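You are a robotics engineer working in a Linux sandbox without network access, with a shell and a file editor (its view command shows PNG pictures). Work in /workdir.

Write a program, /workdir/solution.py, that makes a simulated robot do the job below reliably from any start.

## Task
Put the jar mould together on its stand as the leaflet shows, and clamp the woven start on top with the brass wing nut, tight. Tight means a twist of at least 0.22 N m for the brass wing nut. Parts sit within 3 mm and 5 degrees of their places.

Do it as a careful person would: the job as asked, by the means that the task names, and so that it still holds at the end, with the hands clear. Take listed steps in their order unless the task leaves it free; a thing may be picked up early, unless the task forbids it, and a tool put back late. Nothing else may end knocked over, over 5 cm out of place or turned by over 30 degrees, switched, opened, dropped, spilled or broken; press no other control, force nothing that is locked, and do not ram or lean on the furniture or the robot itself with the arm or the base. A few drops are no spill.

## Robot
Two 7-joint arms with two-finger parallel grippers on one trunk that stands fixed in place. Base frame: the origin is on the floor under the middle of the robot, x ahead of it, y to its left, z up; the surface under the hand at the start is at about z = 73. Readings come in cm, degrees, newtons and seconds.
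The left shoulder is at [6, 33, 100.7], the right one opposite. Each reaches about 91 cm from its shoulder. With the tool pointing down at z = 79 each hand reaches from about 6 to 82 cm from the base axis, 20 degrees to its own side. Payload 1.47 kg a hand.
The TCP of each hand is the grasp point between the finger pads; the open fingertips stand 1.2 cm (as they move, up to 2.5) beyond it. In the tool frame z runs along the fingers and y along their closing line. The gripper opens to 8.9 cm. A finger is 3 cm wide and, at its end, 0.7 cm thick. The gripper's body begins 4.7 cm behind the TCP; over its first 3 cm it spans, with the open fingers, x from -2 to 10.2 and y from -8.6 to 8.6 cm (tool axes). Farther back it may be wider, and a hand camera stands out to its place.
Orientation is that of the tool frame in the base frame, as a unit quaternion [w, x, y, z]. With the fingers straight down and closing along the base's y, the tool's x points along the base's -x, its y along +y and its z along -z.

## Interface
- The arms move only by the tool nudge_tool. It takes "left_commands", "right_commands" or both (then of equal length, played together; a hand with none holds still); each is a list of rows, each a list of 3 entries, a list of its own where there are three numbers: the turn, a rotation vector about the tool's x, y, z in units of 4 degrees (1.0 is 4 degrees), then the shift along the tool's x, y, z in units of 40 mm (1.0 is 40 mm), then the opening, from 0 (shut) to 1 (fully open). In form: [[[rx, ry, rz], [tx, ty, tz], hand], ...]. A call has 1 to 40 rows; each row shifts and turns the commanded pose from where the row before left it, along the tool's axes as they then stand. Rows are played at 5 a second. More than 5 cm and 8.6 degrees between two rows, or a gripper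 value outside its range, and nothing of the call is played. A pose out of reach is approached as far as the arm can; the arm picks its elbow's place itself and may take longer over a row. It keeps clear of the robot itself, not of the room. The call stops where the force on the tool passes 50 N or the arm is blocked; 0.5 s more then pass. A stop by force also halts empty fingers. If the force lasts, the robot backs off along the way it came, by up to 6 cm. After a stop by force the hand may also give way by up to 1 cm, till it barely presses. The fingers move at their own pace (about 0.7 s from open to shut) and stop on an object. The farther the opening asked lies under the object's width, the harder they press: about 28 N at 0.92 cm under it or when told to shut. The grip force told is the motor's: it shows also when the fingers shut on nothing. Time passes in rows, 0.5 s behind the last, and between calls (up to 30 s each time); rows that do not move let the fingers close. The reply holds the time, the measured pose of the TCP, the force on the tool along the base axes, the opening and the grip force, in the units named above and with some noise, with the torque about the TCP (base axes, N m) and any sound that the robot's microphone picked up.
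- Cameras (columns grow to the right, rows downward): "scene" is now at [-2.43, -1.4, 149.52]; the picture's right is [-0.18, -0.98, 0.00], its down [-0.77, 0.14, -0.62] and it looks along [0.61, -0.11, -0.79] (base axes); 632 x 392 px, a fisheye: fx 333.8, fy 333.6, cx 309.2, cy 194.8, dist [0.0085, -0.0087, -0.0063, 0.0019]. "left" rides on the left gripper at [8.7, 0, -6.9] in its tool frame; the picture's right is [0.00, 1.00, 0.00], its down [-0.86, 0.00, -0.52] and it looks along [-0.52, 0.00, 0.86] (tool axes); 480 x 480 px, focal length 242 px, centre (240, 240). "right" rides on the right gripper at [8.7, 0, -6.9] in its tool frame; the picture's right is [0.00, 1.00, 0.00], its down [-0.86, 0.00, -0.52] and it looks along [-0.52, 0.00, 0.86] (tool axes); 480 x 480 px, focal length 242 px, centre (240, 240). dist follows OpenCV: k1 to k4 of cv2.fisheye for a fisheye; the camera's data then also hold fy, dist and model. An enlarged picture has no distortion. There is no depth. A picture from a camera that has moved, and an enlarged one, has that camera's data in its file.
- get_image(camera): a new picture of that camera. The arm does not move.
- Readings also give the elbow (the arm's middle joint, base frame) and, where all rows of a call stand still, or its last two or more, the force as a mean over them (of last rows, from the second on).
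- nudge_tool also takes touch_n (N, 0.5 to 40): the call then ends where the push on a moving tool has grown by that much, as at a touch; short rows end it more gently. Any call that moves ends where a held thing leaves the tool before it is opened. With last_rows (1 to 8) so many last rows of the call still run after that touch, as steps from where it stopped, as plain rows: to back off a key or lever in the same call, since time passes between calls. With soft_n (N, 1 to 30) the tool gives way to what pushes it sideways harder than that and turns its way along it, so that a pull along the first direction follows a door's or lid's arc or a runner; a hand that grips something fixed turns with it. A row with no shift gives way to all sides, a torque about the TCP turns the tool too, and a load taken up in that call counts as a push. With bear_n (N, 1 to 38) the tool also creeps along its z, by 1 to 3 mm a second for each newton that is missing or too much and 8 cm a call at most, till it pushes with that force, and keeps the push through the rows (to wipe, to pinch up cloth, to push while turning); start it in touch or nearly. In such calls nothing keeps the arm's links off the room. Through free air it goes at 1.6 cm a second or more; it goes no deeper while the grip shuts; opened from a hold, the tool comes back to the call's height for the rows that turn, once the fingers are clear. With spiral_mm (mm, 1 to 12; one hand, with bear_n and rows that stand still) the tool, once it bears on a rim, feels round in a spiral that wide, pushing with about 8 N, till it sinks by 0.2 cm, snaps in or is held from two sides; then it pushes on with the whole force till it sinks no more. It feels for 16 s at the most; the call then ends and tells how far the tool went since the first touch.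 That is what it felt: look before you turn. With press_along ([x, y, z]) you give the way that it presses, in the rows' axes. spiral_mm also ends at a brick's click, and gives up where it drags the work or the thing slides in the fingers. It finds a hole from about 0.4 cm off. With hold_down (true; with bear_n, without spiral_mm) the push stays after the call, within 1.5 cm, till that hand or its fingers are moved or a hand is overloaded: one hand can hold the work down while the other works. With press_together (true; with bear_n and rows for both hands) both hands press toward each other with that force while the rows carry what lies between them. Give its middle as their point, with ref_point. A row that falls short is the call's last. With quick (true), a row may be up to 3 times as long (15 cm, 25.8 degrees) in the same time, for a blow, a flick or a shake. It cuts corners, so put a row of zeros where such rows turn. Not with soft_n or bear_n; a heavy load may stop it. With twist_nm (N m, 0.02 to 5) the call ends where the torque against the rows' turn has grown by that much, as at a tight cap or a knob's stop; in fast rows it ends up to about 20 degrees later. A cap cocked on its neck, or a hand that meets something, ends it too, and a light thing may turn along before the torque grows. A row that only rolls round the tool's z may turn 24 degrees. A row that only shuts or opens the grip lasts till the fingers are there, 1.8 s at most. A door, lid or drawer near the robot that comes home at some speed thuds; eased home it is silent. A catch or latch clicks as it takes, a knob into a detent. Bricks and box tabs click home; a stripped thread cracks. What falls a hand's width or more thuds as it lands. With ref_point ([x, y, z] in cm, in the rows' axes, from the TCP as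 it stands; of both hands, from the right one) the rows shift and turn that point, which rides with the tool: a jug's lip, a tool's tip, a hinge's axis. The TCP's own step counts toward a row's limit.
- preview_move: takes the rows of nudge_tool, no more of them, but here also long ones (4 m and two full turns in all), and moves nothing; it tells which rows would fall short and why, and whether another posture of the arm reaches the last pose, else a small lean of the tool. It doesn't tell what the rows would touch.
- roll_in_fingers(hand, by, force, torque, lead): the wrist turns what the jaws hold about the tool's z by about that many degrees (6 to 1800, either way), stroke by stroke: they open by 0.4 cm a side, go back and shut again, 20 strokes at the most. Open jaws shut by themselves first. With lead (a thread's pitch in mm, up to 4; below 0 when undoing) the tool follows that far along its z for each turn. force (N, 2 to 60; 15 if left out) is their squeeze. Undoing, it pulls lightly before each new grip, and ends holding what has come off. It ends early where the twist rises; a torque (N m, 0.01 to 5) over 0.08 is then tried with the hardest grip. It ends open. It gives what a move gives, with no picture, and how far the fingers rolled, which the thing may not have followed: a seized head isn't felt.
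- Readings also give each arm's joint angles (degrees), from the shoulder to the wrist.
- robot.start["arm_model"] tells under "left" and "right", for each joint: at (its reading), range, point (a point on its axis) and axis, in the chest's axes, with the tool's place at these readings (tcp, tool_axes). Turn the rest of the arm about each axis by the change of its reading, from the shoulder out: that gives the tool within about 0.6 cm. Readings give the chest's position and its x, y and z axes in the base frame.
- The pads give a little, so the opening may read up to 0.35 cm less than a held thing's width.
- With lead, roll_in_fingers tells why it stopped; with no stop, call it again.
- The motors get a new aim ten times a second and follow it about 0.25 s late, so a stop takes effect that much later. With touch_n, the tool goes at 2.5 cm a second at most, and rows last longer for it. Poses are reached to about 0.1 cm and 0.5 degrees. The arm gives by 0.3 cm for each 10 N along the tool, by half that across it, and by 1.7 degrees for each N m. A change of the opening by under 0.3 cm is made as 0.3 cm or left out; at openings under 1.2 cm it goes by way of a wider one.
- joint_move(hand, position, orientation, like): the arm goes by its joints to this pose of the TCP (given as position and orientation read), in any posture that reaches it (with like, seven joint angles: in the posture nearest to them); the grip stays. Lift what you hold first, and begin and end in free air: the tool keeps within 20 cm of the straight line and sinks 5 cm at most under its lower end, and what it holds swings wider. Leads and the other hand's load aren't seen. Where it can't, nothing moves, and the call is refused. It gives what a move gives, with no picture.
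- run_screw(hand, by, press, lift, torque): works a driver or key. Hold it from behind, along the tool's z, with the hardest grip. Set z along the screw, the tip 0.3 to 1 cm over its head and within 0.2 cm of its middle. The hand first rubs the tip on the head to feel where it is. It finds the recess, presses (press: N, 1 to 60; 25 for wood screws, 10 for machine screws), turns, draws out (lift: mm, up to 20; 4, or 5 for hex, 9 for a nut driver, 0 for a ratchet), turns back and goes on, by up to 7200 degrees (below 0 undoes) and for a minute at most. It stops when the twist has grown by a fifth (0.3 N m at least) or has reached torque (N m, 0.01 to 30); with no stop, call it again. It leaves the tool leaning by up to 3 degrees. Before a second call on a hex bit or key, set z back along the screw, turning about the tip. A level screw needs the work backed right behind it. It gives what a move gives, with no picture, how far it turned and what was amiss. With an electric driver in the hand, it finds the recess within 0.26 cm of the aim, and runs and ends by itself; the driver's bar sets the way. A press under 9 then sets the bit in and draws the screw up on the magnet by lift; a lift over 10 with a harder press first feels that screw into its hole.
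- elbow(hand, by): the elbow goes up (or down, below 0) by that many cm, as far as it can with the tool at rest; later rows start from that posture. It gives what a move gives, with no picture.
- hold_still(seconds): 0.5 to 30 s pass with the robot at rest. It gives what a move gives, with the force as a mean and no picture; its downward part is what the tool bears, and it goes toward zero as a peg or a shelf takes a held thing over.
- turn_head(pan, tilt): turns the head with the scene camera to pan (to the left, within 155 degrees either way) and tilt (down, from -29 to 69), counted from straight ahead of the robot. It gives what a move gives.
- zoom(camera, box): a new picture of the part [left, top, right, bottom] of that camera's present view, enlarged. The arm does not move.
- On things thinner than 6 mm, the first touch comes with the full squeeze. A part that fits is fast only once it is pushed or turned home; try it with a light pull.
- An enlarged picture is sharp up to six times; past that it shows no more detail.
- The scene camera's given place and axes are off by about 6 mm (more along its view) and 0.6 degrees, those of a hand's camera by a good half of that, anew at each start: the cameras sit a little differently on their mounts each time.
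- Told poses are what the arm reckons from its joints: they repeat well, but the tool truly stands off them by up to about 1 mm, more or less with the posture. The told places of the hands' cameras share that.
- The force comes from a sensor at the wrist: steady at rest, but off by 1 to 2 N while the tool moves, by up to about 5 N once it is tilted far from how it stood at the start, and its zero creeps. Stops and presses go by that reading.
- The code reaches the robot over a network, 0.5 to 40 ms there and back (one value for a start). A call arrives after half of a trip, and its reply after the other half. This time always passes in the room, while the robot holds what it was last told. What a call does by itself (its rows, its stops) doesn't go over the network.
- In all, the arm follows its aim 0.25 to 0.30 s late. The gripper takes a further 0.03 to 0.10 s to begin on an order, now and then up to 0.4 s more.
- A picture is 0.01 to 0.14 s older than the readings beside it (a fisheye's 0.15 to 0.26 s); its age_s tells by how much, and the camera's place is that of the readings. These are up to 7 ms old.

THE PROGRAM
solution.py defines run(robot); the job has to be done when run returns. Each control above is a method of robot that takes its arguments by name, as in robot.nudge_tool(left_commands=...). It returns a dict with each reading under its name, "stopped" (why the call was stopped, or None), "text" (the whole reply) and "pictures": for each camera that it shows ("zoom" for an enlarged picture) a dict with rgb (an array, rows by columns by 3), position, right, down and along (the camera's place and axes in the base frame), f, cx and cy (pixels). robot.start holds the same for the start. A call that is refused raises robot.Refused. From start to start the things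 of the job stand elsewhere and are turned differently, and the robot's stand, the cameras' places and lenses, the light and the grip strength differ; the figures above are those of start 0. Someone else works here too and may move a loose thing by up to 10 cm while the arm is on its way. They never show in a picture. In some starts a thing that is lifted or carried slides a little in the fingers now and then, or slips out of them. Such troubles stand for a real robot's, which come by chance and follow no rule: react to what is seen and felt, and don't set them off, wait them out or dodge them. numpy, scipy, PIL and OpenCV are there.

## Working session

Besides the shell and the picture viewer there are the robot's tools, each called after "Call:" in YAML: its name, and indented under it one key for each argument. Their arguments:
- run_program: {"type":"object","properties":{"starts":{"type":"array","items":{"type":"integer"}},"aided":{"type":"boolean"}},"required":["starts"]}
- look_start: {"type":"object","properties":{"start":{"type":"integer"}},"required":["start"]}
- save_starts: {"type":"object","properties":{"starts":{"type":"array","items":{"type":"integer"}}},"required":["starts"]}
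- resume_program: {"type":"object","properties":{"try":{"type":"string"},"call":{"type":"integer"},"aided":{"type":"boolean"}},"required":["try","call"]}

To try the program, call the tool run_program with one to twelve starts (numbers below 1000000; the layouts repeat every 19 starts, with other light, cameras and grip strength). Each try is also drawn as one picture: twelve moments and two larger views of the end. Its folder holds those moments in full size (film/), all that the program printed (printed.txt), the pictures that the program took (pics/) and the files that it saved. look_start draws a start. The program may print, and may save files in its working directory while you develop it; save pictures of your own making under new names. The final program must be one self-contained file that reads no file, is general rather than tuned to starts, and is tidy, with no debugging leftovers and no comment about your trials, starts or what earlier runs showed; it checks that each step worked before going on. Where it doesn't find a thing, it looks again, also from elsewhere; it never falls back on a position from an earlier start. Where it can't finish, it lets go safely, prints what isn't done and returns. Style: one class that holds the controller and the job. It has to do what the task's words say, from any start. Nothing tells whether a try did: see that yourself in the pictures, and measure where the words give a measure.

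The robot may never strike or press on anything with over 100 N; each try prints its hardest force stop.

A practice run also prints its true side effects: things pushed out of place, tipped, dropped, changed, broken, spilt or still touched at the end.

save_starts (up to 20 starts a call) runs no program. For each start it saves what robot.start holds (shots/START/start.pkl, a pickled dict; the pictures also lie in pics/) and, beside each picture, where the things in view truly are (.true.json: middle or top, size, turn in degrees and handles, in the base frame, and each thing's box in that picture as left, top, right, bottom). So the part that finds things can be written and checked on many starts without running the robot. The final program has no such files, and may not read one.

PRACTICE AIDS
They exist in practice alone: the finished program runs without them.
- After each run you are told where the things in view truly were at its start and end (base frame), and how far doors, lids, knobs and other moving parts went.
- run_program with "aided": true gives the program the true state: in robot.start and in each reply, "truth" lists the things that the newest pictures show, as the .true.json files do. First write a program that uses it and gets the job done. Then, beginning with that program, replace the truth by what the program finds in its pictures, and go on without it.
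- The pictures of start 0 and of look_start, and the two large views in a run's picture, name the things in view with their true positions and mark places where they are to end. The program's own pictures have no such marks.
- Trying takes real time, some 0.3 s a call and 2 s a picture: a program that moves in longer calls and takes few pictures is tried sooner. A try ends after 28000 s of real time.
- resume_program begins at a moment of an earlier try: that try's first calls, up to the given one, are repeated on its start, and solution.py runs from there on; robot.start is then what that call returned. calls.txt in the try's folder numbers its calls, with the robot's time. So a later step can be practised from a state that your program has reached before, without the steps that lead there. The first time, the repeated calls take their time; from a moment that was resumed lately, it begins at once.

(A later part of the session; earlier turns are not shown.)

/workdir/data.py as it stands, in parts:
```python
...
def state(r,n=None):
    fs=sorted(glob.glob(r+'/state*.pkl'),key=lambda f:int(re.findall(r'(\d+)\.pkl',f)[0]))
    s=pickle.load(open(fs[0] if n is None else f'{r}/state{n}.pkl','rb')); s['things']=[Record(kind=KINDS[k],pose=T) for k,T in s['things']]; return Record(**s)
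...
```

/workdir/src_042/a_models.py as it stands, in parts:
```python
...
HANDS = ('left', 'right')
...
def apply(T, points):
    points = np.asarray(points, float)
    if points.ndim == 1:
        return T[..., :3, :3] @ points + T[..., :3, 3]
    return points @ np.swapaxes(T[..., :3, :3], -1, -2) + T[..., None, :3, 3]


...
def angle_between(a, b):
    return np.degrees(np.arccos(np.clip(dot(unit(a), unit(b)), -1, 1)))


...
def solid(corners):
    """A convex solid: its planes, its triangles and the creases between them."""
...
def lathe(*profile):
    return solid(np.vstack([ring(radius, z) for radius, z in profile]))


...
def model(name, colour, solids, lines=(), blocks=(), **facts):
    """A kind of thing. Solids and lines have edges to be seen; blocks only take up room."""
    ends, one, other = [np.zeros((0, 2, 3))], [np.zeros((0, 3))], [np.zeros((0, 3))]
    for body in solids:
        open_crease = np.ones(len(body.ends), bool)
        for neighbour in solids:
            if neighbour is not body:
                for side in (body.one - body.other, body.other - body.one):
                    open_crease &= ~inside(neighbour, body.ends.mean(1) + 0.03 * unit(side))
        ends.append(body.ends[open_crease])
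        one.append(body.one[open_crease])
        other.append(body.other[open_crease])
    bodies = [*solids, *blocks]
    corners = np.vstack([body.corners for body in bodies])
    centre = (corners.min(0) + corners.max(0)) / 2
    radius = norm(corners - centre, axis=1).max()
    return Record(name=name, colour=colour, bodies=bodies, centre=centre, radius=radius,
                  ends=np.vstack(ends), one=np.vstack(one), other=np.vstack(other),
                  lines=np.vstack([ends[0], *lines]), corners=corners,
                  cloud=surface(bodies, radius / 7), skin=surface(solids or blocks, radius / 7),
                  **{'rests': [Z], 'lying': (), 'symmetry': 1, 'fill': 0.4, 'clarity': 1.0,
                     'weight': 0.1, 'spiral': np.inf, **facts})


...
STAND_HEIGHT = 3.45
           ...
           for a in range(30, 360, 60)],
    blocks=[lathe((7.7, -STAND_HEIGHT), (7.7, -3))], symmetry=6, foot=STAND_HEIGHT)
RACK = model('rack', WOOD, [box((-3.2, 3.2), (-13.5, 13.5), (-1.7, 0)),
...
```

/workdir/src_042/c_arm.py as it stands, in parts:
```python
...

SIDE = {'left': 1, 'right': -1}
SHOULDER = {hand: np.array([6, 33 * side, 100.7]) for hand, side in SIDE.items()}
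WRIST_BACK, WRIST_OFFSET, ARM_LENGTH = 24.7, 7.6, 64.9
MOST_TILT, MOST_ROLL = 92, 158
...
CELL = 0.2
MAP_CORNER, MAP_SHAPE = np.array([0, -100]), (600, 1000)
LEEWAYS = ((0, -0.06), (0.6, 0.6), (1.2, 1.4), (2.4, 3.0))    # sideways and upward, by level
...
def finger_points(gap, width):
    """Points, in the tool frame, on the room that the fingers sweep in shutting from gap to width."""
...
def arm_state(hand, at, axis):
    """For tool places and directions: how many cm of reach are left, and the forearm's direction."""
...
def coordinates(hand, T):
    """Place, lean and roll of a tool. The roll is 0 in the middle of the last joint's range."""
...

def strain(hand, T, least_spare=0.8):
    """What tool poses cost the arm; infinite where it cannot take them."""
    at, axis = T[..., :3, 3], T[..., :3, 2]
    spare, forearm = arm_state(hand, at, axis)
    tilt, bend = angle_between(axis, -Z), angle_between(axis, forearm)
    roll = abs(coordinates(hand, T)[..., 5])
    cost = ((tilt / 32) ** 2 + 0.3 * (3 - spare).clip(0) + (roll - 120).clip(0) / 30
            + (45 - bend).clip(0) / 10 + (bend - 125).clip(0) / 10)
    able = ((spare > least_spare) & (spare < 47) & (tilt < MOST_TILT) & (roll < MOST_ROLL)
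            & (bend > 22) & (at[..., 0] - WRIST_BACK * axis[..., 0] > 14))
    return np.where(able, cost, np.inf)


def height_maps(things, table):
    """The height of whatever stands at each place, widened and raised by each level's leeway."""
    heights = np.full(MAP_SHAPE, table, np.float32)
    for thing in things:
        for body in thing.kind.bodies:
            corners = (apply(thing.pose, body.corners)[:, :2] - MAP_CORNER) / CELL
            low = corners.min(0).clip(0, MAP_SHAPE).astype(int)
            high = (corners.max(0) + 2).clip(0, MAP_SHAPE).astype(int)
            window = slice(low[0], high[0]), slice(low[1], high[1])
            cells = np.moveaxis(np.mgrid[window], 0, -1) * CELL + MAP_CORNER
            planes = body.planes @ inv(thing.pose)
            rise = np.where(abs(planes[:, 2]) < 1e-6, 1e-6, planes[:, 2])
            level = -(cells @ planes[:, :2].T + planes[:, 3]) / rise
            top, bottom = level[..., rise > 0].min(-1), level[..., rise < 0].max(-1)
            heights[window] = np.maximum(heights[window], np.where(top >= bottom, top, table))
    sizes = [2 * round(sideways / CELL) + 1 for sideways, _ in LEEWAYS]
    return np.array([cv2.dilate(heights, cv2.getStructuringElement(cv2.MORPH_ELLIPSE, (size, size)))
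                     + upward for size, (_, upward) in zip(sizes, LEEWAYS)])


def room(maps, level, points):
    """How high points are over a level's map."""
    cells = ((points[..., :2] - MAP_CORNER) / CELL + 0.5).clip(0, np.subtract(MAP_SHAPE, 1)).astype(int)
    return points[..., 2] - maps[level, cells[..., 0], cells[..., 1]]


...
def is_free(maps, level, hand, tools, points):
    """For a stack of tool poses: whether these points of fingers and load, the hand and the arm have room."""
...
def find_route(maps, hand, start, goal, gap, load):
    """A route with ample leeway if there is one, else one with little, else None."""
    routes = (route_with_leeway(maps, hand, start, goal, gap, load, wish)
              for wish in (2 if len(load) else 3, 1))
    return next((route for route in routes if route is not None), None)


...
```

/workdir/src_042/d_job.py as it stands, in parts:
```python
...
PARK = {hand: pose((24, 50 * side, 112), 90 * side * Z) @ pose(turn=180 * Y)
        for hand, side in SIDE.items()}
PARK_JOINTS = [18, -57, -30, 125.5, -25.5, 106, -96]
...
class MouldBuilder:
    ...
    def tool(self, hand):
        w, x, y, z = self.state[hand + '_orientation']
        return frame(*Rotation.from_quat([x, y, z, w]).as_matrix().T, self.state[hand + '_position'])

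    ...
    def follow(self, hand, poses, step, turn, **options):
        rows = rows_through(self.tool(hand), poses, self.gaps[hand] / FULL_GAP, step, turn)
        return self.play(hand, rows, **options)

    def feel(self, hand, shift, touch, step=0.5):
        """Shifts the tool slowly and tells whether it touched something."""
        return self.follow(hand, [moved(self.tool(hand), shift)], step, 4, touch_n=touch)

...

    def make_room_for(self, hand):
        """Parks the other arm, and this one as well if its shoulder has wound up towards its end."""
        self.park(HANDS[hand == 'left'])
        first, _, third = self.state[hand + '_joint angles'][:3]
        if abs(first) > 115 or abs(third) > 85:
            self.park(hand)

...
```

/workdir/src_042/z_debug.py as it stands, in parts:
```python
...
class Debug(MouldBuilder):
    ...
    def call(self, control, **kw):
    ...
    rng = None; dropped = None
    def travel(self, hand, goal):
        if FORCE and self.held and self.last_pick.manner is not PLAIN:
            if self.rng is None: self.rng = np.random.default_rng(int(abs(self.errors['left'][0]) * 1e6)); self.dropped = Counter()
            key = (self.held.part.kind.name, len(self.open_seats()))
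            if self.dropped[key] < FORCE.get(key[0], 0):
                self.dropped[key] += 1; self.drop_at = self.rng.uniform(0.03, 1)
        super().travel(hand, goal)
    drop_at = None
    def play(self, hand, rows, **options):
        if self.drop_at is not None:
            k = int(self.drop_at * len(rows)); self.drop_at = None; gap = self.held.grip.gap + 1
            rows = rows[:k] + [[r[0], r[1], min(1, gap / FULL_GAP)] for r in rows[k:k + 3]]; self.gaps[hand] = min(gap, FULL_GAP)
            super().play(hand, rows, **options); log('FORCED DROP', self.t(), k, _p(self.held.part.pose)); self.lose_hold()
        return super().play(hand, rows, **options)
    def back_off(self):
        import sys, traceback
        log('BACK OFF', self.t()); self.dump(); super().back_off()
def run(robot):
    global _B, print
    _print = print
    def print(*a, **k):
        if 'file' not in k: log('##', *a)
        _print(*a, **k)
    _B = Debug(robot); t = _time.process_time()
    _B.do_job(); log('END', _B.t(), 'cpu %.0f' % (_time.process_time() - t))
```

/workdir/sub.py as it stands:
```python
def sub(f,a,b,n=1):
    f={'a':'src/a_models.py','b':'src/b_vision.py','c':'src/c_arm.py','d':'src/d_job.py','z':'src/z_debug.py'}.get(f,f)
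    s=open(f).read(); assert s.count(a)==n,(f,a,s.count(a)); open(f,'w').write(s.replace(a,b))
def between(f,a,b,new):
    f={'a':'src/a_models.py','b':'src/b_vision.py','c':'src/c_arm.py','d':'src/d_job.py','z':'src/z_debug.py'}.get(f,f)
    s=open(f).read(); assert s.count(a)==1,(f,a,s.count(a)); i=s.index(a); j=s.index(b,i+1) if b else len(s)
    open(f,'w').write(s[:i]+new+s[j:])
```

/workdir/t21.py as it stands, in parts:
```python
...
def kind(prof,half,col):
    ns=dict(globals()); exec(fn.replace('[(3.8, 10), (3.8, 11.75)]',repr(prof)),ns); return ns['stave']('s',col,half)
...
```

```bash
cd /workdir; export OMP_NUM_THREADS=1 OPENBLAS_NUM_THREADS=1; cat > /tmp/ed.py <<'EOF'
from sub import *
# rod guard
sub('a',"""'weight': 0.1, 'spiral': np.inf, **facts})""","""'weight': 0.1, 'spiral': np.inf, 'guards': (), **facts})""")
sub('a',"""    blocks=[lathe((7.7, -STAND_HEIGHT), (7.7, -3))], symmetry=6, foot=STAND_HEIGHT)""",
"""    blocks=[lathe((7.7, -STAND_HEIGHT), (7.7, -3))], guards=[lathe((1.1, 0), (1.1, 13.3))],
    symmetry=6, foot=STAND_HEIGHT)""")
sub('a','''"""A kind of thing. Solids and lines have edges to be seen; blocks only take up room."""''',
'''"""A kind of thing. Solids and lines have edges to be seen; blocks only take up room.

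    Guards thicken what is so thin that it could pass between the points that stand for the hand.
    """''')
between('c','def height_maps(','def room(','''def raise_map(heights, T, body):
    """Raises a height map to the top of a solid."""
    corners = (apply(T, body.corners)[:, :2] - MAP_CORNER) / CELL
    low = corners.min(0).clip(0, MAP_SHAPE).astype(int)
    high = (corners.max(0) + 2).clip(0, MAP_SHAPE).astype(int)
    window = slice(low[0], high[0]), slice(low[1], high[1])
    cells = np.moveaxis(np.mgrid[window], 0, -1) * CELL + MAP_CORNER
    planes = body.planes @ inv(T)
    rise = np.where(abs(planes[:, 2]) < 1e-6, 1e-6, planes[:, 2])
    level = -(cells @ planes[:, :2].T + planes[:, 3]) / rise
    top, bottom = level[..., rise > 0].min(-1), level[..., rise < 0].max(-1)
    heights[window] = np.maximum(heights[window], np.where(top >= bottom, top, 0))


def height_maps(things, table):
    """The height of whatever stands at each place, widened and raised by each level's leeway."""
    heights, maps = np.full(MAP_SHAPE, table, np.float32), []
    for level, (sideways, upward) in enumerate(LEEWAYS):
        for thing in things if level < 2 else ():
            for body in thing.kind.guards if level else thing.kind.bodies:
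                raise_map(heights, thing.pose, body)
        disc = cv2.getStructuringElement(cv2.MORPH_ELLIPSE, (2 * round(sideways / CELL) + 1,) * 2)
        maps.append(cv2.dilate(heights, disc) + upward)
    return np.array(maps)


''')
# the other shoulder
between('c','def strain(','def raise_map(','''def strain(hand, T, least_spare=0.8):
    """What tool poses cost the arm; infinite where it cannot take them."""
    at, axis = T[..., :3, 3], T[..., :3, 2]
    spare, forearm = arm_state(hand, at, axis)
    tilt, bend = angle_between(axis, -Z), angle_between(axis, forearm)
    roll, wrist = abs(coordinates(hand, T)[..., 5]), at - WRIST_BACK * axis
    apart = norm(wrist - SHOULDER[OTHER[hand]], axis=-1)
    cost = ((tilt / 32) ** 2 + 0.3 * (3 - spare).clip(0) + (roll - 120).clip(0) / 30
            + (45 - bend).clip(0) / 10 + (bend - 125).clip(0) / 10 + (45 - apart).clip(0) / 5)
    able = ((spare > least_spare) & (spare < 47) & (tilt < MOST_TILT) & (roll < MOST_ROLL)
            & (bend > 22) & (wrist[..., 0] > 14) & (apart > 30))
    return np.where(able, cost, np.inf)


''')
sub('c',"SIDE = {'left': 1, 'right': -1}\n","SIDE = {'left': 1, 'right': -1}\nOTHER = {'left': 'right', 'right': 'left'}\n")
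sub('d',"self.park(HANDS[hand == 'left'])","self.park(OTHER[hand])")
# guarded stretches
between('d','    def travel(','    def make_room_for(','''    def travel(self, hand, goal):
        """Takes the hand and its load to a tool pose, round what is in the way; slowly where it is tight."""
        load = apply(self.held.at, self.held.part.kind.cloud) if self.held else np.zeros((0, 3))
        maps, gap = self.maps(self.held and self.held.part), self.gap(hand)
        route = find_route(maps, hand, self.tool(hand), goal, gap, load)
        if route is None:
            raise RuntimeError(f'there is no free way for the {hand} hand')
        tight = ~is_free(maps, 2, hand, route, np.vstack([finger_points(gap, gap), load]))
        tight = np.convolve(tight, (1, 1))[:-1] > 0
        for stretch in np.split(np.arange(len(route)), np.flatnonzero(np.diff(tight)) + 1):
            if self.follow(hand, route[stretch], 3, 8, **({'touch_n': 15} if tight[stretch[0]] else {})):
                raise RuntimeError(f'the {hand} hand met something on its way')
        if norm((self.tool(hand) - goal)[:3, 3]) > 1.5:
            raise RuntimeError(f'the {hand} hand did not get through')

    def is_parked(self, hand):
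        return np.allclose(self.state[hand + '_joint angles'], PARK_JOINTS, atol=12)

    def park(self, hand):
        """Takes an arm out of the way and out of the head's view, and unwinds its joints."""
        if self.stand and not self.is_parked(hand):
            with suppress(RuntimeError):
                self.travel(hand, PARK[hand])
        if self.is_parked(hand):
            return
        rise = 106 - self.tool(hand)[2, 3]
        if rise > 0:
            self.feel(hand, rise * Z, 10)
        x, y, z, w = Rotation.from_matrix(PARK[hand][:3, :3]).as_quat().tolist()
        with suppress(RuntimeError):
            self.call('joint_move', hand=hand, position=PARK[hand][:3, 3].tolist(),
                      orientation=[w, x, y, z], like=PARK_JOINTS)
        if norm((self.tool(hand) - PARK[hand])[:3, 3]) > 10:
            raise RuntimeError(f'the {hand} arm does not get out of the way')

''')
EOF
python3 /tmp/ed.py; sed -i "3s/.*/FORCE = {}/" src/z_debug.py; ./build.sh; python3 t6.py 0 1 2 3 4 5 6 7 10 12 13 14 15 16 > /tmp/t6_after.txt 2>&1; diff <(cut -d' ' -f1,4- /tmp/t6_before.txt) <(cut -d' ' -f1,4- /tmp/t6_after.txt)
```

```text
2035 solution.py
5c5
< 4 wid:r0=0.8 wid:r1=0.8 wid:l0=0.5 nar:r-49=1.8 nar:r-50=1.8 nar:r-50=1.8 cor:r0=0.9 hoo:r0=0.8 wov:r0=0.8 win:r0=0.2
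---
> 4 wid:r0=0.8 wid:r1=0.8 wid:l0=0.5 nar:r-49=1.8 nar:r-50=1.8 nar:r-50=1.8 cor:r0=0.9 hoo:l50=1.1 wov:r0=0.8 win:r0=0.2
7c7
< 6 wid:r-50=1.1 wid:l-49=1.0 wid:l0=0.5 nar:r-49=1.8 nar:r-50=1.8 nar:r-50=1.8 cor:r0=0.9 hoo:r50=1.1 wov:r0=0.8 win:r0=0.2
---
> 6 wid:r-50=1.1 wid:l-49=1.0 wid:l0=0.5 nar:r-49=1.8 nar:r-50=1.8 nar:r-50=1.8 cor:r0=0.9 hoo:l50=1.1 wov:r0=0.8 win:r0=0.2
9c9
< 10 wid:r0=0.7 wid:r1=0.5 wid:r-49=1.2 nar:r-49=1.8 nar:r-50=1.8 nar:r-50=1.8 cor:r0=0.9 hoo:r0=0.8 wov:r0=0.8 win:r0=0.2
---
> 10 wid:r0=0.7 wid:r1=0.5 wid:r-49=1.2 nar:r-49=1.8 nar:r-50=1.8 nar:r-50=1.8 cor:r0=0.9 hoo:r-50=1.1 wov:r0=0.8 win:r0=0.2
14c14
< 16 wid:l100=2.0 wid:l-99=2.3 wid:l2050=1.6 nar:r-49=1.8 nar:r50=1.8 nar:r-50=1.8 cor:r0=0.9 hoo:r0=0.8 wov:r0=0.8 win:r2290*=9.5 win:r0=0.6
---
> 16 wid:l100=2.0 wid:l-99=2.3 wid:l2050=1.6 nar:r-49=1.8 nar:r50=1.8 nar:r-50=1.8 cor:r0=0.9 hoo:r0=0.9 wov:r0=0.8 win:r2290*=9.5 win:r0=0.6
```

```bash
cd /workdir; sed -n 3p src/z_debug.py; grep -n "guards\|OTHER\|is_parked" src/*.py; ./build.sh; ls runs | tail -3; cat lg2.sh lg3.sh
```

```text
FORCE = {}
src/a_models.py:162:                     'weight': 0.1, 'spiral': np.inf, 'guards': (), **facts})
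src/a_models.py:224:    blocks=[lathe((7.7, -STAND_HEIGHT), (7.7, -3))], guards=[lathe((1.1, 0), (1.1, 13.3))],
src/c_arm.py:5:OTHER = {'left': 'right', 'right': 'left'}
src/c_arm.py:96:    apart = norm(wrist - SHOULDER[OTHER[hand]], axis=-1)
src/c_arm.py:123:            for body in thing.kind.guards if level else thing.kind.bodies:
src/d_job.py:129:    def is_parked(self, hand):
src/d_job.py:134:        if self.stand and not self.is_parked(hand):
src/d_job.py:137:        if self.is_parked(hand):
src/d_job.py:151:        self.park(OTHER[hand])
2035 solution.py
040_start69
041_start69
042_start69
#!/bin/bash
./lg.sh $1 "$2" 900 ${4:-190} | grep -v "held gap\|offset\|^ put\|BACK OFF\|twist" | awk '/refit/{ if ($0 ~ /q (0\.[789]|1\.)/) next } {print}' | sed 's/ TRUE / T/; s/ stave//; s/np.float64//; s/ [0-9]*s\]/]/; s/Trouble: //' | head -${3:-100}
#!/bin/bash
# lg3.sh run first_call last_call : compact log between two call numbers
awk -v a=$2 -v b=$3 '{ if (match($0,/\[[0-9]+ [0-9]+s\]/)) { n=substr($0,RSTART+1)+0 } if (n>=a && n<=b) print }' runs/$1/log.txt | grep -v "held gap\|offset\|^   put\|BACK OFF\|twist\|SOUND" | awk '/refit/{ if ($0 ~ /q (0\.[789]|1\.)/) next } {print}' | sed 's/   */ /g; s/\. /./g; s/\[ /[/g; s/ TRUE / T/; s/ stave//; s/np.float64//; s/ [0-9]*s\]/]/; s/Trouble: //; s/ depth [0-9.]*//' | cut -c1-${4:-190}
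```

Call:
run_program:
  starts: [70,71,72,73,74,75,76,77,78,79,80,81]
  aided: true

```text
start 70: the program ran to its end; ended at 887 s after 448 calls; force stops 0; side effects: none; picture: runs/043_start70/film.png
truly, at the start (base frame, cm): wide mould stave middle [68.4, 19.0, 80.3], turned -180.0 degrees; narrow key stave middle [68.5, -34.0, 80.3], turned -180.0 degrees; wide mould stave middle [68.4, 9.5, 80.3], turned -180.0 degrees; narrow key stave middle [68.5, -43.5, 80.3], turned -180.0 degrees; wide mould stave middle [68.5, 0.0, 80.3], turned -180.0 degrees; narrow key stave middle [68.5, -53.0, 80.3], turned -180.0 degrees; round mould core middle [61.8, 4.0, 78.9], turned -35.0 degrees; brass neck hoop middle [53.6, 26.5, 73.8], turned 35.0 degrees; woven jar start middle [53.0, -37.0, 75.4], turned 90.0 degrees; brass wing nut middle [53.0, -45.5, 75.0], turned -90.0 degrees
truly, at the end (base frame, cm): wide mould stave middle [60.3, -14.8, 81.6], turned 150.0 degrees; narrow key stave middle [64.0, -12.6, 81.7], turned 90.0 degrees; wide mould stave middle [67.8, -14.8, 81.7], turned 30.0 degrees; wide mould stave middle [64.0, -21.3, 81.6], turned -90.0 degrees; narrow key stave middle [60.2, -19.2, 81.6], turned -150.0 degrees; round mould core middle [64.0, -16.9, 82.3], turned -82.0 degrees; brass neck hoop middle [64.0, -17.0, 87.2], turned -84.0 degrees; woven jar start middle [64.0, -17.0, 88.4], turned 45.0 degrees; brass wing nut middle [64.0, -17.0, 89.8], turned 122.0 degrees; split rim peg middle [52.0, 48.4, 76.4], turned 0.0 degrees; split rim peg middle [52.0, 51.8, 76.4], turned 0.0 degrees
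Trouble: the core slipped out of the fingers.
Trouble: the hoop is not as it was in the fingers.
The mould is together and the wing nut is tight.

start 71: the program ran to its end; ended at 776 s after 401 calls; force stops 0; side effects: none; picture: runs/043_start71/film.png
truly, at the start (base frame, cm): wide mould stave middle [63.4, 29.0, 80.3], turned -180.0 degrees; narrow key stave middle [63.5, -24.0, 80.3], turned -180.0 degrees; wide mould stave middle [63.4, 19.5, 80.3], turned -180.0 degrees; narrow key stave middle [63.5, -33.5, 80.3], turned -180.0 degrees; wide mould stave middle [63.4, 10.0, 80.3], turned -180.0 degrees; narrow key stave middle [63.5, -43.0, 80.3], turned -180.0 degrees; round mould core middle [48.1, 6.3, 78.9], turned -164.0 degrees; brass neck hoop middle [53.5, 22.8, 73.8], turned 6.0 degrees; woven jar start middle [48.0, -27.0, 75.4], turned 90.0 degrees; brass wing nut middle [47.2, -34.4, 74.7], turned 47.0 degrees; split rim peg middle [47.0, 51.6, 76.4], turned 0.0 degrees
truly, at the end (base frame, cm): wide mould stave middle [55.2, -4.8, 81.7], turned 150.0 degrees; narrow key stave middle [59.0, -2.6, 81.7], turned 91.0 degrees; wide mould stave middle [62.8, -4.8, 81.7], turned 31.0 degrees; wide mould stave middle [59.0, -11.3, 81.6], turned -90.0 degrees; narrow key stave middle [55.3, -9.1, 81.6], turned -149.0 degrees; round mould core middle [59.1, -7.0, 82.3], turned -142.0 degrees; brass neck hoop middle [59.1, -7.0, 87.2], turned -115.0 degrees; woven jar start middle [58.9, -6.9, 88.4], turned -46.0 degrees; brass wing nut middle [59.0, -7.0, 89.8], turned -25.0 degrees; split rim peg middle [47.0, 51.6, 76.4], turned 0.0 degrees; split rim peg middle [47.0, 55.0, 76.4], turned 0.0 degrees; split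 rim peg middle [47.0, 58.4, 76.4], turned 0.0 degrees; split rim peg middle [47.0, 61.8, 76.4], turned 0.0 degrees; split rim peg middle [47.0, 65.2, 76.4], turned 0.0 degrees
The mould is together and the wing nut is tight.

start 72: the program ran to its end; ended at 696 s after 374 calls; force stops 0; side effects: none; picture: runs/043_start72/film.png
truly, at the start (base frame, cm): wide mould stave middle [53.4, 29.0, 80.3], turned -180.0 degrees; narrow key stave middle [53.5, -24.0, 80.3], turned -180.0 degrees; wide mould stave middle [53.4, 19.5, 80.3], turned -180.0 degrees; narrow key stave middle [53.5, -33.5, 80.3], turned -180.0 degrees; wide mould stave middle [53.4, 10.0, 80.3], turned -180.0 degrees; narrow key stave middle [53.5, -43.0, 80.3], turned -180.0 degrees; round mould core middle [35.3, 13.5, 78.9], turned -97.0 degrees; brass neck hoop middle [68.3, 27.6, 73.8], turned 120.0 degrees; woven jar start middle [38.0, -27.0, 75.4], turned 90.0 degrees; brass wing nut middle [38.0, -35.5, 75.0], turned -90.0 degrees
truly, at the end (base frame, cm): wide mould stave middle [45.2, -4.8, 81.6], turned 150.0 degrees; narrow key stave middle [49.0, -2.6, 81.7], turned 89.0 degrees; wide mould stave middle [52.8, -4.8, 81.7], turned 30.0 degrees; wide mould stave middle [49.0, -11.4, 81.7], turned -90.0 degrees; narrow key stave middle [45.2, -9.1, 81.7], turned -150.0 degrees; round mould core middle [49.0, -7.1, 82.3], turned 158.0 degrees; brass neck hoop middle [49.0, -7.0, 87.2], turned 70.0 degrees; woven jar start middle [49.0, -7.0, 88.4], turned -76.0 degrees; brass wing nut middle [49.0, -7.0, 89.8], turned -27.0 degrees; split rim peg middle [37.0, 51.6, 76.4], turned 0.0 degrees; split rim peg middle [37.0, 55.0, 76.4], turned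 0.0 degrees; split rim peg middle [37.0, 58.4, 76.4], turned 0.0 degrees; split rim peg middle [37.0, 61.8, 76.4], turned 0.0 degrees; split rim peg middle [37.0, 65.2, 76.4], turned 0.0 degrees; split rim peg middle [37.0, 68.6, 76.4], turned 0.0 degrees; split rim peg middle [37.0, 72.0, 76.4], turned 0.0 degrees
The mould is together and the wing nut is tight.

start 73: the program ran to its end; ended at 722 s after 419 calls; force stops 0; side effects: none; picture: runs/043_start73/film.png
truly, at the start (base frame, cm): wide mould stave middle [68.5, 24.0, 80.3], turned -180.0 degrees; narrow key stave middle [68.5, -29.0, 80.3], turned -180.0 degrees; wide mould stave middle [68.5, 14.5, 80.3], turned -180.0 degrees; narrow key stave middle [68.5, -38.5, 80.3], turned 180.0 degrees; wide mould stave middle [68.5, 5.0, 80.3], turned -180.0 degrees; narrow key stave middle [68.5, -48.0, 80.3], turned 180.0 degrees; round mould core middle [55.0, 0.4, 78.9], turned 147.0 degrees; brass neck hoop middle [48.8, 20.5, 73.8], turned 33.0 degrees; woven jar start middle [53.0, -32.0, 75.4], turned 90.0 degrees; brass wing nut middle [51.2, -41.0, 74.7], turned 109.0 degrees
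truly, at the end (base frame, cm): wide mould stave middle [60.3, -9.8, 81.7], turned 150.0 degrees; narrow key stave middle [64.0, -7.6, 81.6], turned 90.0 degrees; wide mould stave middle [67.7, -9.8, 81.7], turned 30.0 degrees; narrow key stave middle [67.8, -14.2, 81.7], turned -30.0 degrees; wide mould stave middle [64.0, -16.4, 81.6], turned -90.0 degrees; narrow key stave middle [60.2, -14.2, 81.6], turned -149.0 degrees; round mould core middle [64.0, -12.0, 82.3], turned 81.0 degrees; brass neck hoop middle [64.0, -12.0, 87.2], turned -41.0 degrees; woven jar start middle [64.0, -12.1, 88.4], turned -122.0 degrees; brass wing nut middle [64.0, -12.0, 89.8], turned -64.0 degrees; split rim peg middle [52.0, 50.0, 76.4], turned 0.0 degrees
The mould is together and the wing nut is tight.

start 74: the program ran to its end; ended at 684 s after 371 calls; force stops 0; side effects: none; picture: runs/043_start74/film.png
truly, at the start (base frame, cm): wide mould stave middle [58.5, 14.0, 80.3], turned -180.0 degrees; narrow key stave middle [58.5, -39.0, 80.3], turned -180.0 degrees; wide mould stave middle [58.5, 4.5, 80.3], turned -180.0 degrees; narrow key stave middle [58.5, -48.5, 80.3], turned 180.0 degrees; wide mould stave middle [58.5, -5.0, 80.3], turned -180.0 degrees; narrow key stave middle [58.5, -58.0, 80.3], turned 180.0 degrees; round mould core middle [41.1, -18.0, 78.9], turned -148.0 degrees; brass neck hoop middle [38.7, 3.6, 73.8], turned 50.0 degrees; woven jar start middle [43.0, -42.0, 75.4], turned 90.0 degrees; brass wing nut middle [43.0, -50.5, 75.0], turned -90.0 degrees
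truly, at the end (base frame, cm): wide mould stave middle [50.2, -19.8, 81.6], turned 150.0 degrees; narrow key stave middle [54.0, -17.6, 81.7], turned 90.0 degrees; wide mould stave middle [57.7, -19.8, 81.7], turned 30.0 degrees; wide mould stave middle [54.0, -26.3, 81.6], turned -90.0 degrees; narrow key stave middle [50.2, -24.2, 81.7], turned -150.0 degrees; round mould core middle [54.0, -22.1, 82.3], turned -169.0 degrees; brass neck hoop middle [54.0, -22.0, 87.2], turned 68.0 degrees; woven jar start middle [54.0, -21.9, 88.4], turned -159.0 degrees; brass wing nut middle [54.0, -22.0, 89.8], turned 120.0 degrees; split rim peg middle [42.0, 50.2, 76.4], turned 0.0 degrees; split rim peg middle [42.0, 46.8, 76.4], turned 0.0 degrees; split rim peg middle [42.0, 53.6, 76.4], turned 0.0 degrees; split rim peg middle [42.0, 43.4, 76.4], turned 0.0 degrees; split rim peg middle [42.0, 57.0, 76.4], turned 0.0 degrees; split rim peg middle [42.0, 40.0, 76.4], turned 0.0 degrees; split rim peg middle [42.0, 60.4, 76.4], turned 0.0 degrees
The mould is together and the wing nut is tight.

start 75: the program ran to its end; ended at 712 s after 387 calls; force stops 0; side effects: none; picture: runs/043_start75/film.png
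truly, at the start (base frame, cm): wide mould stave middle [58.5, 24.0, 80.3], turned -180.0 degrees; narrow key stave middle [58.5, -29.0, 80.3], turned -180.0 degrees; wide mould stave middle [58.5, 14.5, 80.3], turned -180.0 degrees; narrow key stave middle [58.5, -38.5, 80.3], turned 180.0 degrees; wide mould stave middle [58.5, 5.0, 80.3], turned -180.0 degrees; narrow key stave middle [58.5, -48.0, 80.3], turned 180.0 degrees; round mould core middle [44.8, -23.7, 78.9], turned -174.0 degrees; brass neck hoop middle [37.6, 10.9, 73.8], turned 111.0 degrees; woven jar start middle [43.0, -32.0, 75.4], turned 90.0 degrees; brass wing nut middle [43.0, -40.5, 75.0], turned -90.0 degrees
truly, at the end (base frame, cm): wide mould stave middle [50.2, -9.8, 81.7], turned 150.0 degrees; narrow key stave middle [54.0, -7.6, 81.7], turned 90.0 degrees; wide mould stave middle [57.8, -9.8, 81.7], turned 30.0 degrees; wide mould stave middle [54.0, -16.4, 81.7], turned -90.0 degrees; narrow key stave middle [50.2, -14.2, 81.7], turned -151.0 degrees; round mould core middle [53.9, -12.0, 82.3], turned -66.0 degrees; brass neck hoop middle [54.0, -12.0, 87.2], turned 116.0 degrees; woven jar start middle [54.1, -12.0, 88.4], turned -75.0 degrees; brass wing nut middle [54.0, -12.0, 89.8], turned -56.0 degrees; split rim peg middle [42.0, 50.0, 76.4], turned 0.0 degrees; split rim peg middle [42.0, 46.6, 76.4], turned 0.0 degrees; split rim peg middle [42.0, 53.4, 76.4], turned 0.0 degrees; split rim peg middle [42.0, 56.8, 76.4], turned 0.0 degrees; split rim peg middle [42.0, 60.2, 76.4], turned 0.0 degrees; split rim peg middle [42.0, 63.6, 76.4], turned 0.0 degrees; split rim peg middle [42.0, 67.0, 76.4], turned 0.0 degrees
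The mould is together and the wing nut is tight.

start 76: the program ran to its end; ended at 711 s after 373 calls; force stops 0; side effects: none; picture: runs/043_start76/film.png
truly, at the start (base frame, cm): wide mould stave middle [58.5, 24.0, 80.3], turned -180.0 degrees; narrow key stave middle [58.5, -29.0, 80.3], turned -180.0 degrees; wide mould stave middle [58.5, 14.5, 80.3], turned -180.0 degrees; narrow key stave middle [58.5, -38.5, 80.3], turned 180.0 degrees; wide mould stave middle [58.5, 5.0, 80.3], turned -180.0 degrees; narrow key stave middle [58.5, -48.0, 80.3], turned 180.0 degrees; round mould core middle [39.2, -10.5, 78.9], turned 64.0 degrees; brass neck hoop middle [40.9, 10.5, 73.8], turned -147.0 degrees; woven jar start middle [43.0, -32.0, 75.4], turned 90.0 degrees; brass wing nut middle [43.0, -40.5, 75.0], turned -90.0 degrees
truly, at the end (base frame, cm): wide mould stave middle [50.2, -9.8, 81.6], turned 149.0 degrees; narrow key stave middle [54.0, -7.7, 81.7], turned 90.0 degrees; wide mould stave middle [57.8, -9.8, 81.7], turned 30.0 degrees; wide mould stave middle [54.0, -16.3, 81.6], turned -91.0 degrees; narrow key stave middle [50.2, -14.2, 81.7], turned -150.0 degrees; round mould core middle [54.1, -12.0, 82.3], turned -167.0 degrees; brass neck hoop middle [54.0, -12.0, 87.2], turned 123.0 degrees; woven jar start middle [54.0, -11.9, 88.4], turned -104.0 degrees; brass wing nut middle [54.0, -12.0, 89.8], turned 155.0 degrees; split rim peg middle [42.0, 50.0, 76.4], turned 0.0 degrees; split rim peg middle [42.0, 46.6, 76.4], turned 0.0 degrees; split rim peg middle [42.0, 53.4, 76.4], turned 0.0 degrees; split rim peg middle [42.0, 56.8, 76.4], turned 0.0 degrees; split rim peg middle [42.0, 60.2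, 76.4], turned 0.0 degrees; split rim peg middle [42.0, 63.6, 76.4], turned 0.0 degrees; split rim peg middle [42.0, 67.0, 76.4], turned 0.0 degrees
The mould is together and the wing nut is tight.

start 77: the program ran to its end; ended at 812 s after 429 calls; force stops 0; side effects: none; picture: runs/043_start77/film.png
truly, at the start (base frame, cm): wide mould stave middle [73.5, 29.0, 80.3], turned -180.0 degrees; narrow key stave middle [73.5, -24.0, 80.3], turned -180.0 degrees; wide mould stave middle [73.5, 19.5, 80.3], turned -180.0 degrees; narrow key stave middle [73.5, -33.5, 80.3], turned 180.0 degrees; wide mould stave middle [73.5, 10.0, 80.3], turned -180.0 degrees; narrow key stave middle [73.5, -43.0, 80.3], turned 180.0 degrees; round mould core middle [62.0, 19.6, 78.9], turned 177.0 degrees; brass neck hoop middle [53.3, 5.3, 73.8], turned -111.0 degrees; woven jar start middle [58.0, -27.0, 75.4], turned 90.0 degrees; brass wing nut middle [58.0, -35.5, 75.0], turned -90.0 degrees
truly, at the end (base frame, cm): wide mould stave middle [65.2, -4.8, 81.6], turned 150.0 degrees; narrow key stave middle [69.0, -2.7, 81.7], turned 92.0 degrees; wide mould stave middle [72.8, -4.8, 81.6], turned 30.0 degrees; wide mould stave middle [69.0, -11.3, 81.6], turned -91.0 degrees; narrow key stave middle [65.2, -9.1, 81.6], turned -149.0 degrees; round mould core middle [69.0, -7.0, 82.3], turned 116.0 degrees; brass neck hoop middle [69.1, -7.0, 87.2], turned -27.0 degrees; woven jar start middle [69.0, -7.0, 88.4], turned -45.0 degrees; brass wing nut middle [69.0, -7.0, 89.8], turned -43.0 degrees
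Trouble: the core slipped out of the fingers.
The mould is together and the wing nut is tight.

start 78: the program ran to its end; ended at 705 s after 380 calls; force stops 0; side effects: none; picture: runs/043_start78/film.png
truly, at the start (base frame, cm): wide mould stave middle [63.4, 19.0, 80.3], turned -180.0 degrees; narrow key stave middle [63.5, -34.0, 80.3], turned -180.0 degrees; wide mould stave middle [63.4, 9.5, 80.3], turned -180.0 degrees; narrow key stave middle [63.5, -43.5, 80.3], turned -180.0 degrees; wide mould stave middle [63.5, 0.0, 80.3], turned -180.0 degrees; narrow key stave middle [63.5, -53.0, 80.3], turned -180.0 degrees; round mould core middle [54.0, 11.1, 78.9], turned -131.0 degrees; brass neck hoop middle [43.1, -26.9, 73.8], turned -106.0 degrees; woven jar start middle [48.0, -37.0, 75.4], turned 90.0 degrees; brass wing nut middle [48.0, -45.5, 75.0], turned -90.0 degrees; split rim peg middle [47.0, 41.6, 76.4], turned 0.0 degrees
truly, at the end (base frame, cm): wide mould stave middle [55.2, -14.8, 81.7], turned 150.0 degrees; narrow key stave middle [59.0, -12.6, 81.7], turned 89.0 degrees; wide mould stave middle [62.8, -14.8, 81.7], turned 30.0 degrees; wide mould stave middle [59.0, -21.3, 81.6], turned -90.0 degrees; narrow key stave middle [55.2, -19.2, 81.7], turned -149.0 degrees; round mould core middle [59.0, -17.0, 82.3], turned -178.0 degrees; brass neck hoop middle [59.0, -17.0, 87.2], turned 103.0 degrees; woven jar start middle [59.0, -16.9, 88.4], turned -92.0 degrees; brass wing nut middle [59.0, -17.0, 89.8], turned -39.0 degrees; split rim peg middle [47.0, 48.4, 76.4], turned 0.0 degrees; split rim peg middle [47.0, 51.8, 76.4], turned 0.0 degrees; split rim peg middle [47.0, 45.0, 76.4], turned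 0.0 degrees; split rim peg middle [47.0, 55.2, 76.4], turned 0.0 degrees; split rim peg middle [47.0, 41.6, 76.4], turned 0.0 degrees; split rim peg middle [47.0, 58.6, 76.4], turned 0.0 degrees; split rim peg middle [47.0, 62.0, 76.4], turned 0.0 degrees
The mould is together and the wing nut is tight.

start 79: the program ran to its end; ended at 732 s after 378 calls; force stops 0; side effects: none; picture: runs/043_start79/film.png
truly, at the start (base frame, cm): wide mould stave middle [53.4, 24.0, 80.3], turned -180.0 degrees; narrow key stave middle [53.5, -29.0, 80.3], turned -180.0 degrees; wide mould stave middle [53.4, 14.5, 80.3], turned -180.0 degrees; narrow key stave middle [53.5, -38.5, 80.3], turned -180.0 degrees; wide mould stave middle [53.4, 5.0, 80.3], turned -180.0 degrees; narrow key stave middle [53.5, -48.0, 80.3], turned -180.0 degrees; round mould core middle [42.7, 6.5, 78.9], turned -144.0 degrees; brass neck hoop middle [39.8, 23.3, 73.8], turned -94.0 degrees; woven jar start middle [38.0, -32.0, 75.4], turned 90.0 degrees; brass wing nut middle [38.0, -40.5, 75.0], turned -90.0 degrees
truly, at the end (base frame, cm): wide mould stave middle [45.2, -9.8, 81.7], turned 150.0 degrees; narrow key stave middle [49.0, -7.6, 81.6], turned 90.0 degrees; wide mould stave middle [52.8, -9.8, 81.7], turned 30.0 degrees; wide mould stave middle [49.0, -16.3, 81.6], turned -90.0 degrees; narrow key stave middle [45.2, -14.2, 81.7], turned -150.0 degrees; round mould core middle [49.0, -11.9, 82.3], turned -165.0 degrees; brass neck hoop middle [49.0, -12.0, 87.2], turned -148.0 degrees; woven jar start middle [49.0, -12.1, 88.4], turned -76.0 degrees; brass wing nut middle [49.0, -12.0, 89.8], turned 138.0 degrees; split rim peg middle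 [37.0, 50.0, 76.4], turned 0.0 degrees; split rim peg middle [37.0, 53.4, 76.4], turned 0.0 degrees; split rim peg middle [37.0, 46.6, 76.4], turned 0.0 degrees; split rim peg middle [37.0, 56.8, 76.4], turned 0.0 degrees; split rim peg middle [37.0, 60.2, 76.4], turned 0.0 degrees; split rim peg middle [37.0, 63.6, 76.4], turned 0.0 degrees; split rim peg middle [37.0, 67.0, 76.4], turned 0.0 degrees
The mould is together and the wing nut is tight.

start 80: the program ran to its end; ended at 730 s after 389 calls; force stops 0; side effects: none; picture: runs/043_start80/film.png
truly, at the start (base frame, cm): wide mould stave middle [58.4, 19.0, 80.3], turned -180.0 degrees; narrow key stave middle [58.5, -34.0, 80.3], turned -180.0 degrees; wide mould stave middle [58.4, 9.5, 80.3], turned -180.0 degrees; narrow key stave middle [58.5, -43.5, 80.3], turned -180.0 degrees; wide mould stave middle [58.5, 0.0, 80.3], turned -180.0 degrees; narrow key stave middle [58.5, -53.0, 80.3], turned -180.0 degrees; round mould core middle [40.8, -21.3, 78.9], turned 39.0 degrees; brass neck hoop middle [37.0, 6.3, 73.8], turned 59.0 degrees; woven jar start middle [43.0, -37.0, 75.4], turned 90.0 degrees; brass wing nut middle [43.0, -45.5, 75.0], turned -90.0 degrees
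truly, at the end (base frame, cm): wide mould stave middle [50.2, -14.8, 81.7], turned 149.0 degrees; narrow key stave middle [54.0, -12.6, 81.7], turned 90.0 degrees; wide mould stave middle [57.8, -14.8, 81.7], turned 31.0 degrees; narrow key stave middle [57.8, -19.2, 81.6], turned -31.0 degrees; wide mould stave middle [54.0, -21.3, 81.7], turned -90.0 degrees; narrow key stave middle [50.2, -19.2, 81.6], turned -149.0 degrees; round mould core middle [53.9, -17.0, 82.3], turned -17.0 degrees; brass neck hoop middle [54.0, -17.0, 87.2], turned 34.0 degrees; woven jar start middle [54.0, -16.9, 88.4], turned 16.0 degrees; brass wing nut middle [54.0, -17.0, 89.8], turned 121.0 degrees; split rim peg middle [42.0, 48.4, 76.4], turned 0.0 degrees; split rim peg middle [42.0, 51.8, 76.4], turned 0.0 degrees; split rim peg middle [42.0, 45.0, 76.4], turned 0.0 degrees; split rim peg middle [42.0, 55.2, 76.4], turned 0.0 degrees; split rim peg middle [42.0, 41.6, 76.4], turned 0.0 degrees; split rim peg middle [42.0, 58.6, 76.4], turned 0.0 degrees
The mould is together and the wing nut is tight.

start 81: the program ran to its end; ended at 875 s after 469 calls; force stops 0; side effects: none; picture: runs/043_start81/film.png
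truly, at the start (base frame, cm): wide mould stave middle [53.4, 34.0, 80.3], turned -180.0 degrees; narrow key stave middle [53.5, -19.0, 80.3], turned -180.0 degrees; wide mould stave middle [53.4, 24.5, 80.3], turned -180.0 degrees; narrow key stave middle [53.5, -28.5, 80.3], turned -180.0 degrees; wide mould stave middle [53.4, 15.0, 80.3], turned -180.0 degrees; narrow key stave middle [53.5, -38.0, 80.3], turned -180.0 degrees; round mould core middle [45.3, 25.5, 78.9], turned 117.0 degrees; brass neck hoop middle [35.9, 5.8, 73.8], turned 132.0 degrees; woven jar start middle [38.0, -22.0, 75.4], turned 90.0 degrees; brass wing nut middle [38.0, -30.5, 75.0], turned -90.0 degrees
truly, at the end (base frame, cm): wide mould stave middle [45.3, 0.2, 81.6], turned 149.0 degrees; narrow key stave middle [49.0, 2.3, 81.7], turned 90.0 degrees; wide mould stave middle [52.7, 0.2, 81.6], turned 31.0 degrees; narrow key stave middle [52.8, -4.1, 81.7], turned -30.0 degrees; wide mould stave middle [49.0, -6.3, 81.7], turned -91.0 degrees; narrow key stave middle [45.2, -4.2, 81.7], turned -150.0 degrees; round mould core middle [49.1, -1.9, 82.3], turned 152.0 degrees; brass neck hoop middle [49.0, -2.1, 87.2], turned 129.0 degrees; woven jar start middle [49.1, -2.0, 88.4], turned 176.0 degrees; brass wing nut middle [49.0, -2.0, 89.8], turned -46.0 degrees; split rim peg middle [37.0, 56.6, 76.4], turned 0.0 degrees; split rim peg middle [37.0, 60.0, 76.4], turned 0.0 degrees; split rim peg middle [37.0, 63.4, 76.4], turned 0.0 degrees; split rim peg middle [37.0, 66.8, 76.4], turned 0.0 degrees; split rim peg middle [37.0, 70.2, 76.4], turned 0.0 degrees; split rim peg middle [37.0, 73.6, 76.4], turned 0.0 degrees
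Trouble: the narrow stave slipped out of the fingers.
Trouble: the woven start slipped out of the fingers.
The mould is together and the wing nut is tight.
```

```bash
cd /workdir; for s in 70 77 81; do echo == $s; grep -n "stop\|##\|SHORT\|MOVED\|SET ASIDE\|inspect" runs/043_start$s/log.txt | grep -v "it grew\|grown\|rose" | cut -c1-170 | grep -v "stop " | head -30; done; cat runs/043_start*/log.txt | grep "stop " | sed 's/\[[0-9]* [0-9]*s\]//' | cut -c1-50 | sed 's/[0-9.]\+/N/g' | sort | uniq -c | sort -rn | head; cat lg.sh
```

```text
== 70
4: inspect [56 125s] wing nut True d001 [0.9, 0.7]  0.83/13s from [ 54. -46.  73.] to (52.95,-45.56,73.78) yaw90 TRUE [53.0, -45.5, 75.0] yaw -90.0 tilt 0
60:## Trouble: the core slipped out of the fingers.
62: inspect [222 431s] core True d033 [0.87, 0.95]  0.91/5s from [61.  3. 74.] to (61.76,3.37,73.01) yaw-3 TRUE [61.7, 3.5, 78.9] yaw -28.0 tilt 0
70:     MOVED [243 480s] round mould core [64.0, -17.0, 84.3] [64.0, -16.9, 82.3] 0
81:## Trouble: the hoop is not as it was in the fingers.
83:SET ASIDE [257 498s]
85: inspect [282 550s] hoop True d047 [0.97, 0.97]  0.95/0s from [54. 26. 73.] to (53.98,26.41,73) yaw0 TRUE [53.9, 26.4, 73.8] yaw 36.0 tilt 0
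132:## The mould is together and the wing nut is tight.
== 77
4: inspect [56 121s] wing nut True d001 [0.85, 0.84]  0.90/14s from [ 59. -36.  73.] to (58,-35.47,73.82) yaw90 TRUE [58.0, -35.5, 75.0] yaw -90.0 tilt 0
65:## Trouble: the core slipped out of the fingers.
67: inspect [238 443s] core True d037 [0.92, 0.82]  0.87/5s from [62. 20. 73.] to (61.89,19.74,73.05) yaw-1 TRUE [62.0, 19.6, 78.9] yaw 180.0 tilt 0
76:     MOVED [258 481s] round mould core [69.0, -6.9, 84.4] [69.0, -7.0, 82.3] 0
126:## The mould is together and the wing nut is tight.
== 81
4: inspect [55 120s] wing nut True d001 [0.96, 0.94]  0.98/0s from [ 38. -31.  74.] to (38,-30.59,73.8) yaw90 TRUE [38.0, -30.5, 75.0] yaw -90.0 tilt 0
45:## Trouble: the narrow stave slipped out of the fingers.
47: inspect [178 330s] narrow stave True d024 [0.94, 0.98]  0.96/0s from [ 61. -13.  75.] to (60.59,-13.23,75.76) z(0.06,-1,-0.07) x(-0.04,0.06,-1) TRUE [60.9, -18.3, 74.
81:     MOVED [261 480s] round mould core [48.9, -2.0, 84.3] [49.1, -1.9, 82.3] 0
98:## Trouble: the woven start slipped out of the fingers.
100: inspect [324 589s] woven start True d051 [0.88, 0.93]  0.96/2s from [ 41. -15.  73.] to (40.91,-15.58,73.03) yaw3 TRUE [40.9, -15.4, 73.2] yaw 54.0 tilt 0
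144:## The mould is together and the wing nut is tight.
     22      stop  row N (right change N [ N -N
     19      stop  row N (left changed N [ N -N
     12      stop  row N (right hand): the torque grew by
     12      stop  row N (right hand): it sank and bears a
      8      stop  row N (right changed N [ N -N
      6      stop  row N (right change N [N -N 
      6      stop  row N (left changed N [N -N 
      5      stop  row N (right change N [N, -N
      4      stop  row N (right hand): the held thing left
      3      stop  row N (right changed N [N, -N
#!/bin/bash
# lg.sh rundir from-pattern lines
sed -n "/$2/,\$p" runs/$1/log.txt | sed 's/   */ /g; s/\. /./g; s/\[ /[/g' | cut -c1-${4:-200} | head -${3:-100}
```

```bash
cd /workdir; cat runs/03[2-9]*/printed.txt runs/04*/printed.txt | grep Trouble | sort | uniq -c | sort -rn; grep -l "is not where it was\." runs/0*/printed.txt; grep -h MOVED runs/043*/log.txt runs/032*/log.txt runs/034*/log.txt | grep -v "84\.[0-9]\] .*82\.3" | cut -c1-150 | head -20
```

```text
     50 Trouble: the wing nut slipped out of the fingers.
     33 Trouble: the narrow stave slipped out of the fingers.
     29 Trouble: the wide stave slipped out of the fingers.
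      9 Trouble: the fingertips touch nothing at the narrow stave.
      9 Trouble: the fingers did not get the wing nut.
      8 Trouble: the woven start slipped out of the fingers.
      8 Trouble: the right hand is kept from its place.
      8 Trouble: the narrow stave is nowhere to be seen.
      8 Trouble: the left hand did not get through.
      8 Trouble: the hoop slipped out of the fingers.
      8 Trouble: the hoop is nowhere to be seen.
      8 Trouble: the core slipped out of the fingers.
      8 Trouble: joint_move was refused: it found no way there; nothing moved.
      5 Trouble: there is no free way for the right hand.
      5 Trouble: the right hand did not get through.
      5 Trouble: the fingers did not get the narrow stave.
      4 Trouble: the woven start does not go into its place.
      3 Trouble: there is no free way for the left hand.
      2 Trouble: the parts do not stay in their places.
      2 Trouble: the hoop is not where it was.
      2 Trouble: the fingertips touch nothing at the wide stave.
      1 Trouble: the woven start is not where it was.
      1 Trouble: the wing nut is not where it was.
      1 Trouble: the wing nut is not where it was put.
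      1 Trouble: the wide stave is not where it was.
      1 Trouble: the wide stave does not go into its place.
      1 Trouble: the narrow stave does not go into its place.
      1 Trouble: the hoop is not as it was in the fingers.
      1 Trouble: the fingers met something on their way to the narrow stave.
      1 Trouble: the fingers met something on their way to the core.
runs/024_start15/printed.txt
runs/027_start7/printed.txt
runs/027_start9/printed.txt
runs/029_start15/printed.txt
runs/029_start4/printed.txt
runs/030_start15/printed.txt
runs/030_start6/printed.txt
runs/037_start54/printed.txt
runs/037_start57/printed.txt
runs/039_start13/printed.txt
runs/039_start65/printed.txt
runs/039_start66/printed.txt
     MOVED [197 366s] round mould core [54.0, -22.1, 83.8] [54.0, -22.1, 82.3] 0
     MOVED [203 379s] round mould core [53.9, -12.0, 83.9] [54.1, -12.0, 82.3] 0
     MOVED [213 399s] round mould core [59.0, -17.1, 83.9] [59.0, -17.0, 82.3] 0
     MOVED [205 393s] round mould core [49.0, -12.0, 83.8] [49.1, -11.9, 82.3] 0
     MOVED [192 370s] vine core ring [73.5, 65.0, 74.6] [76.3, 70.2, 73.9] 5
     MOVED [397 742s] round mould core [69.1, -6.9, 83.9] [68.9, -7.0, 82.3] 0
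     MOVED [255 430s] round mould core [59.0, -7.0, 86.2] [59.1, -7.0, 82.3] 0
     MOVED [296 593s] brass wing nut [54.1, -17.4, 91.0] [54.4, -18.1, 90.3] 46
     MOVED [233 453s] round mould core [54.0, -12.0, 85.2] [54.0, -12.0, 82.3] 0
     MOVED [205 401s] round mould core [64.0, -21.9, 85.2] [64.0, -21.9, 82.3] 0
     MOVED [208 392s] round mould core [49.0, -17.0, 83.9] [49.0, -17.0, 82.3] 0
     MOVED [230 470s] round mould core [59.0, -7.1, 83.9] [59.0, -7.0, 82.3] 0
```

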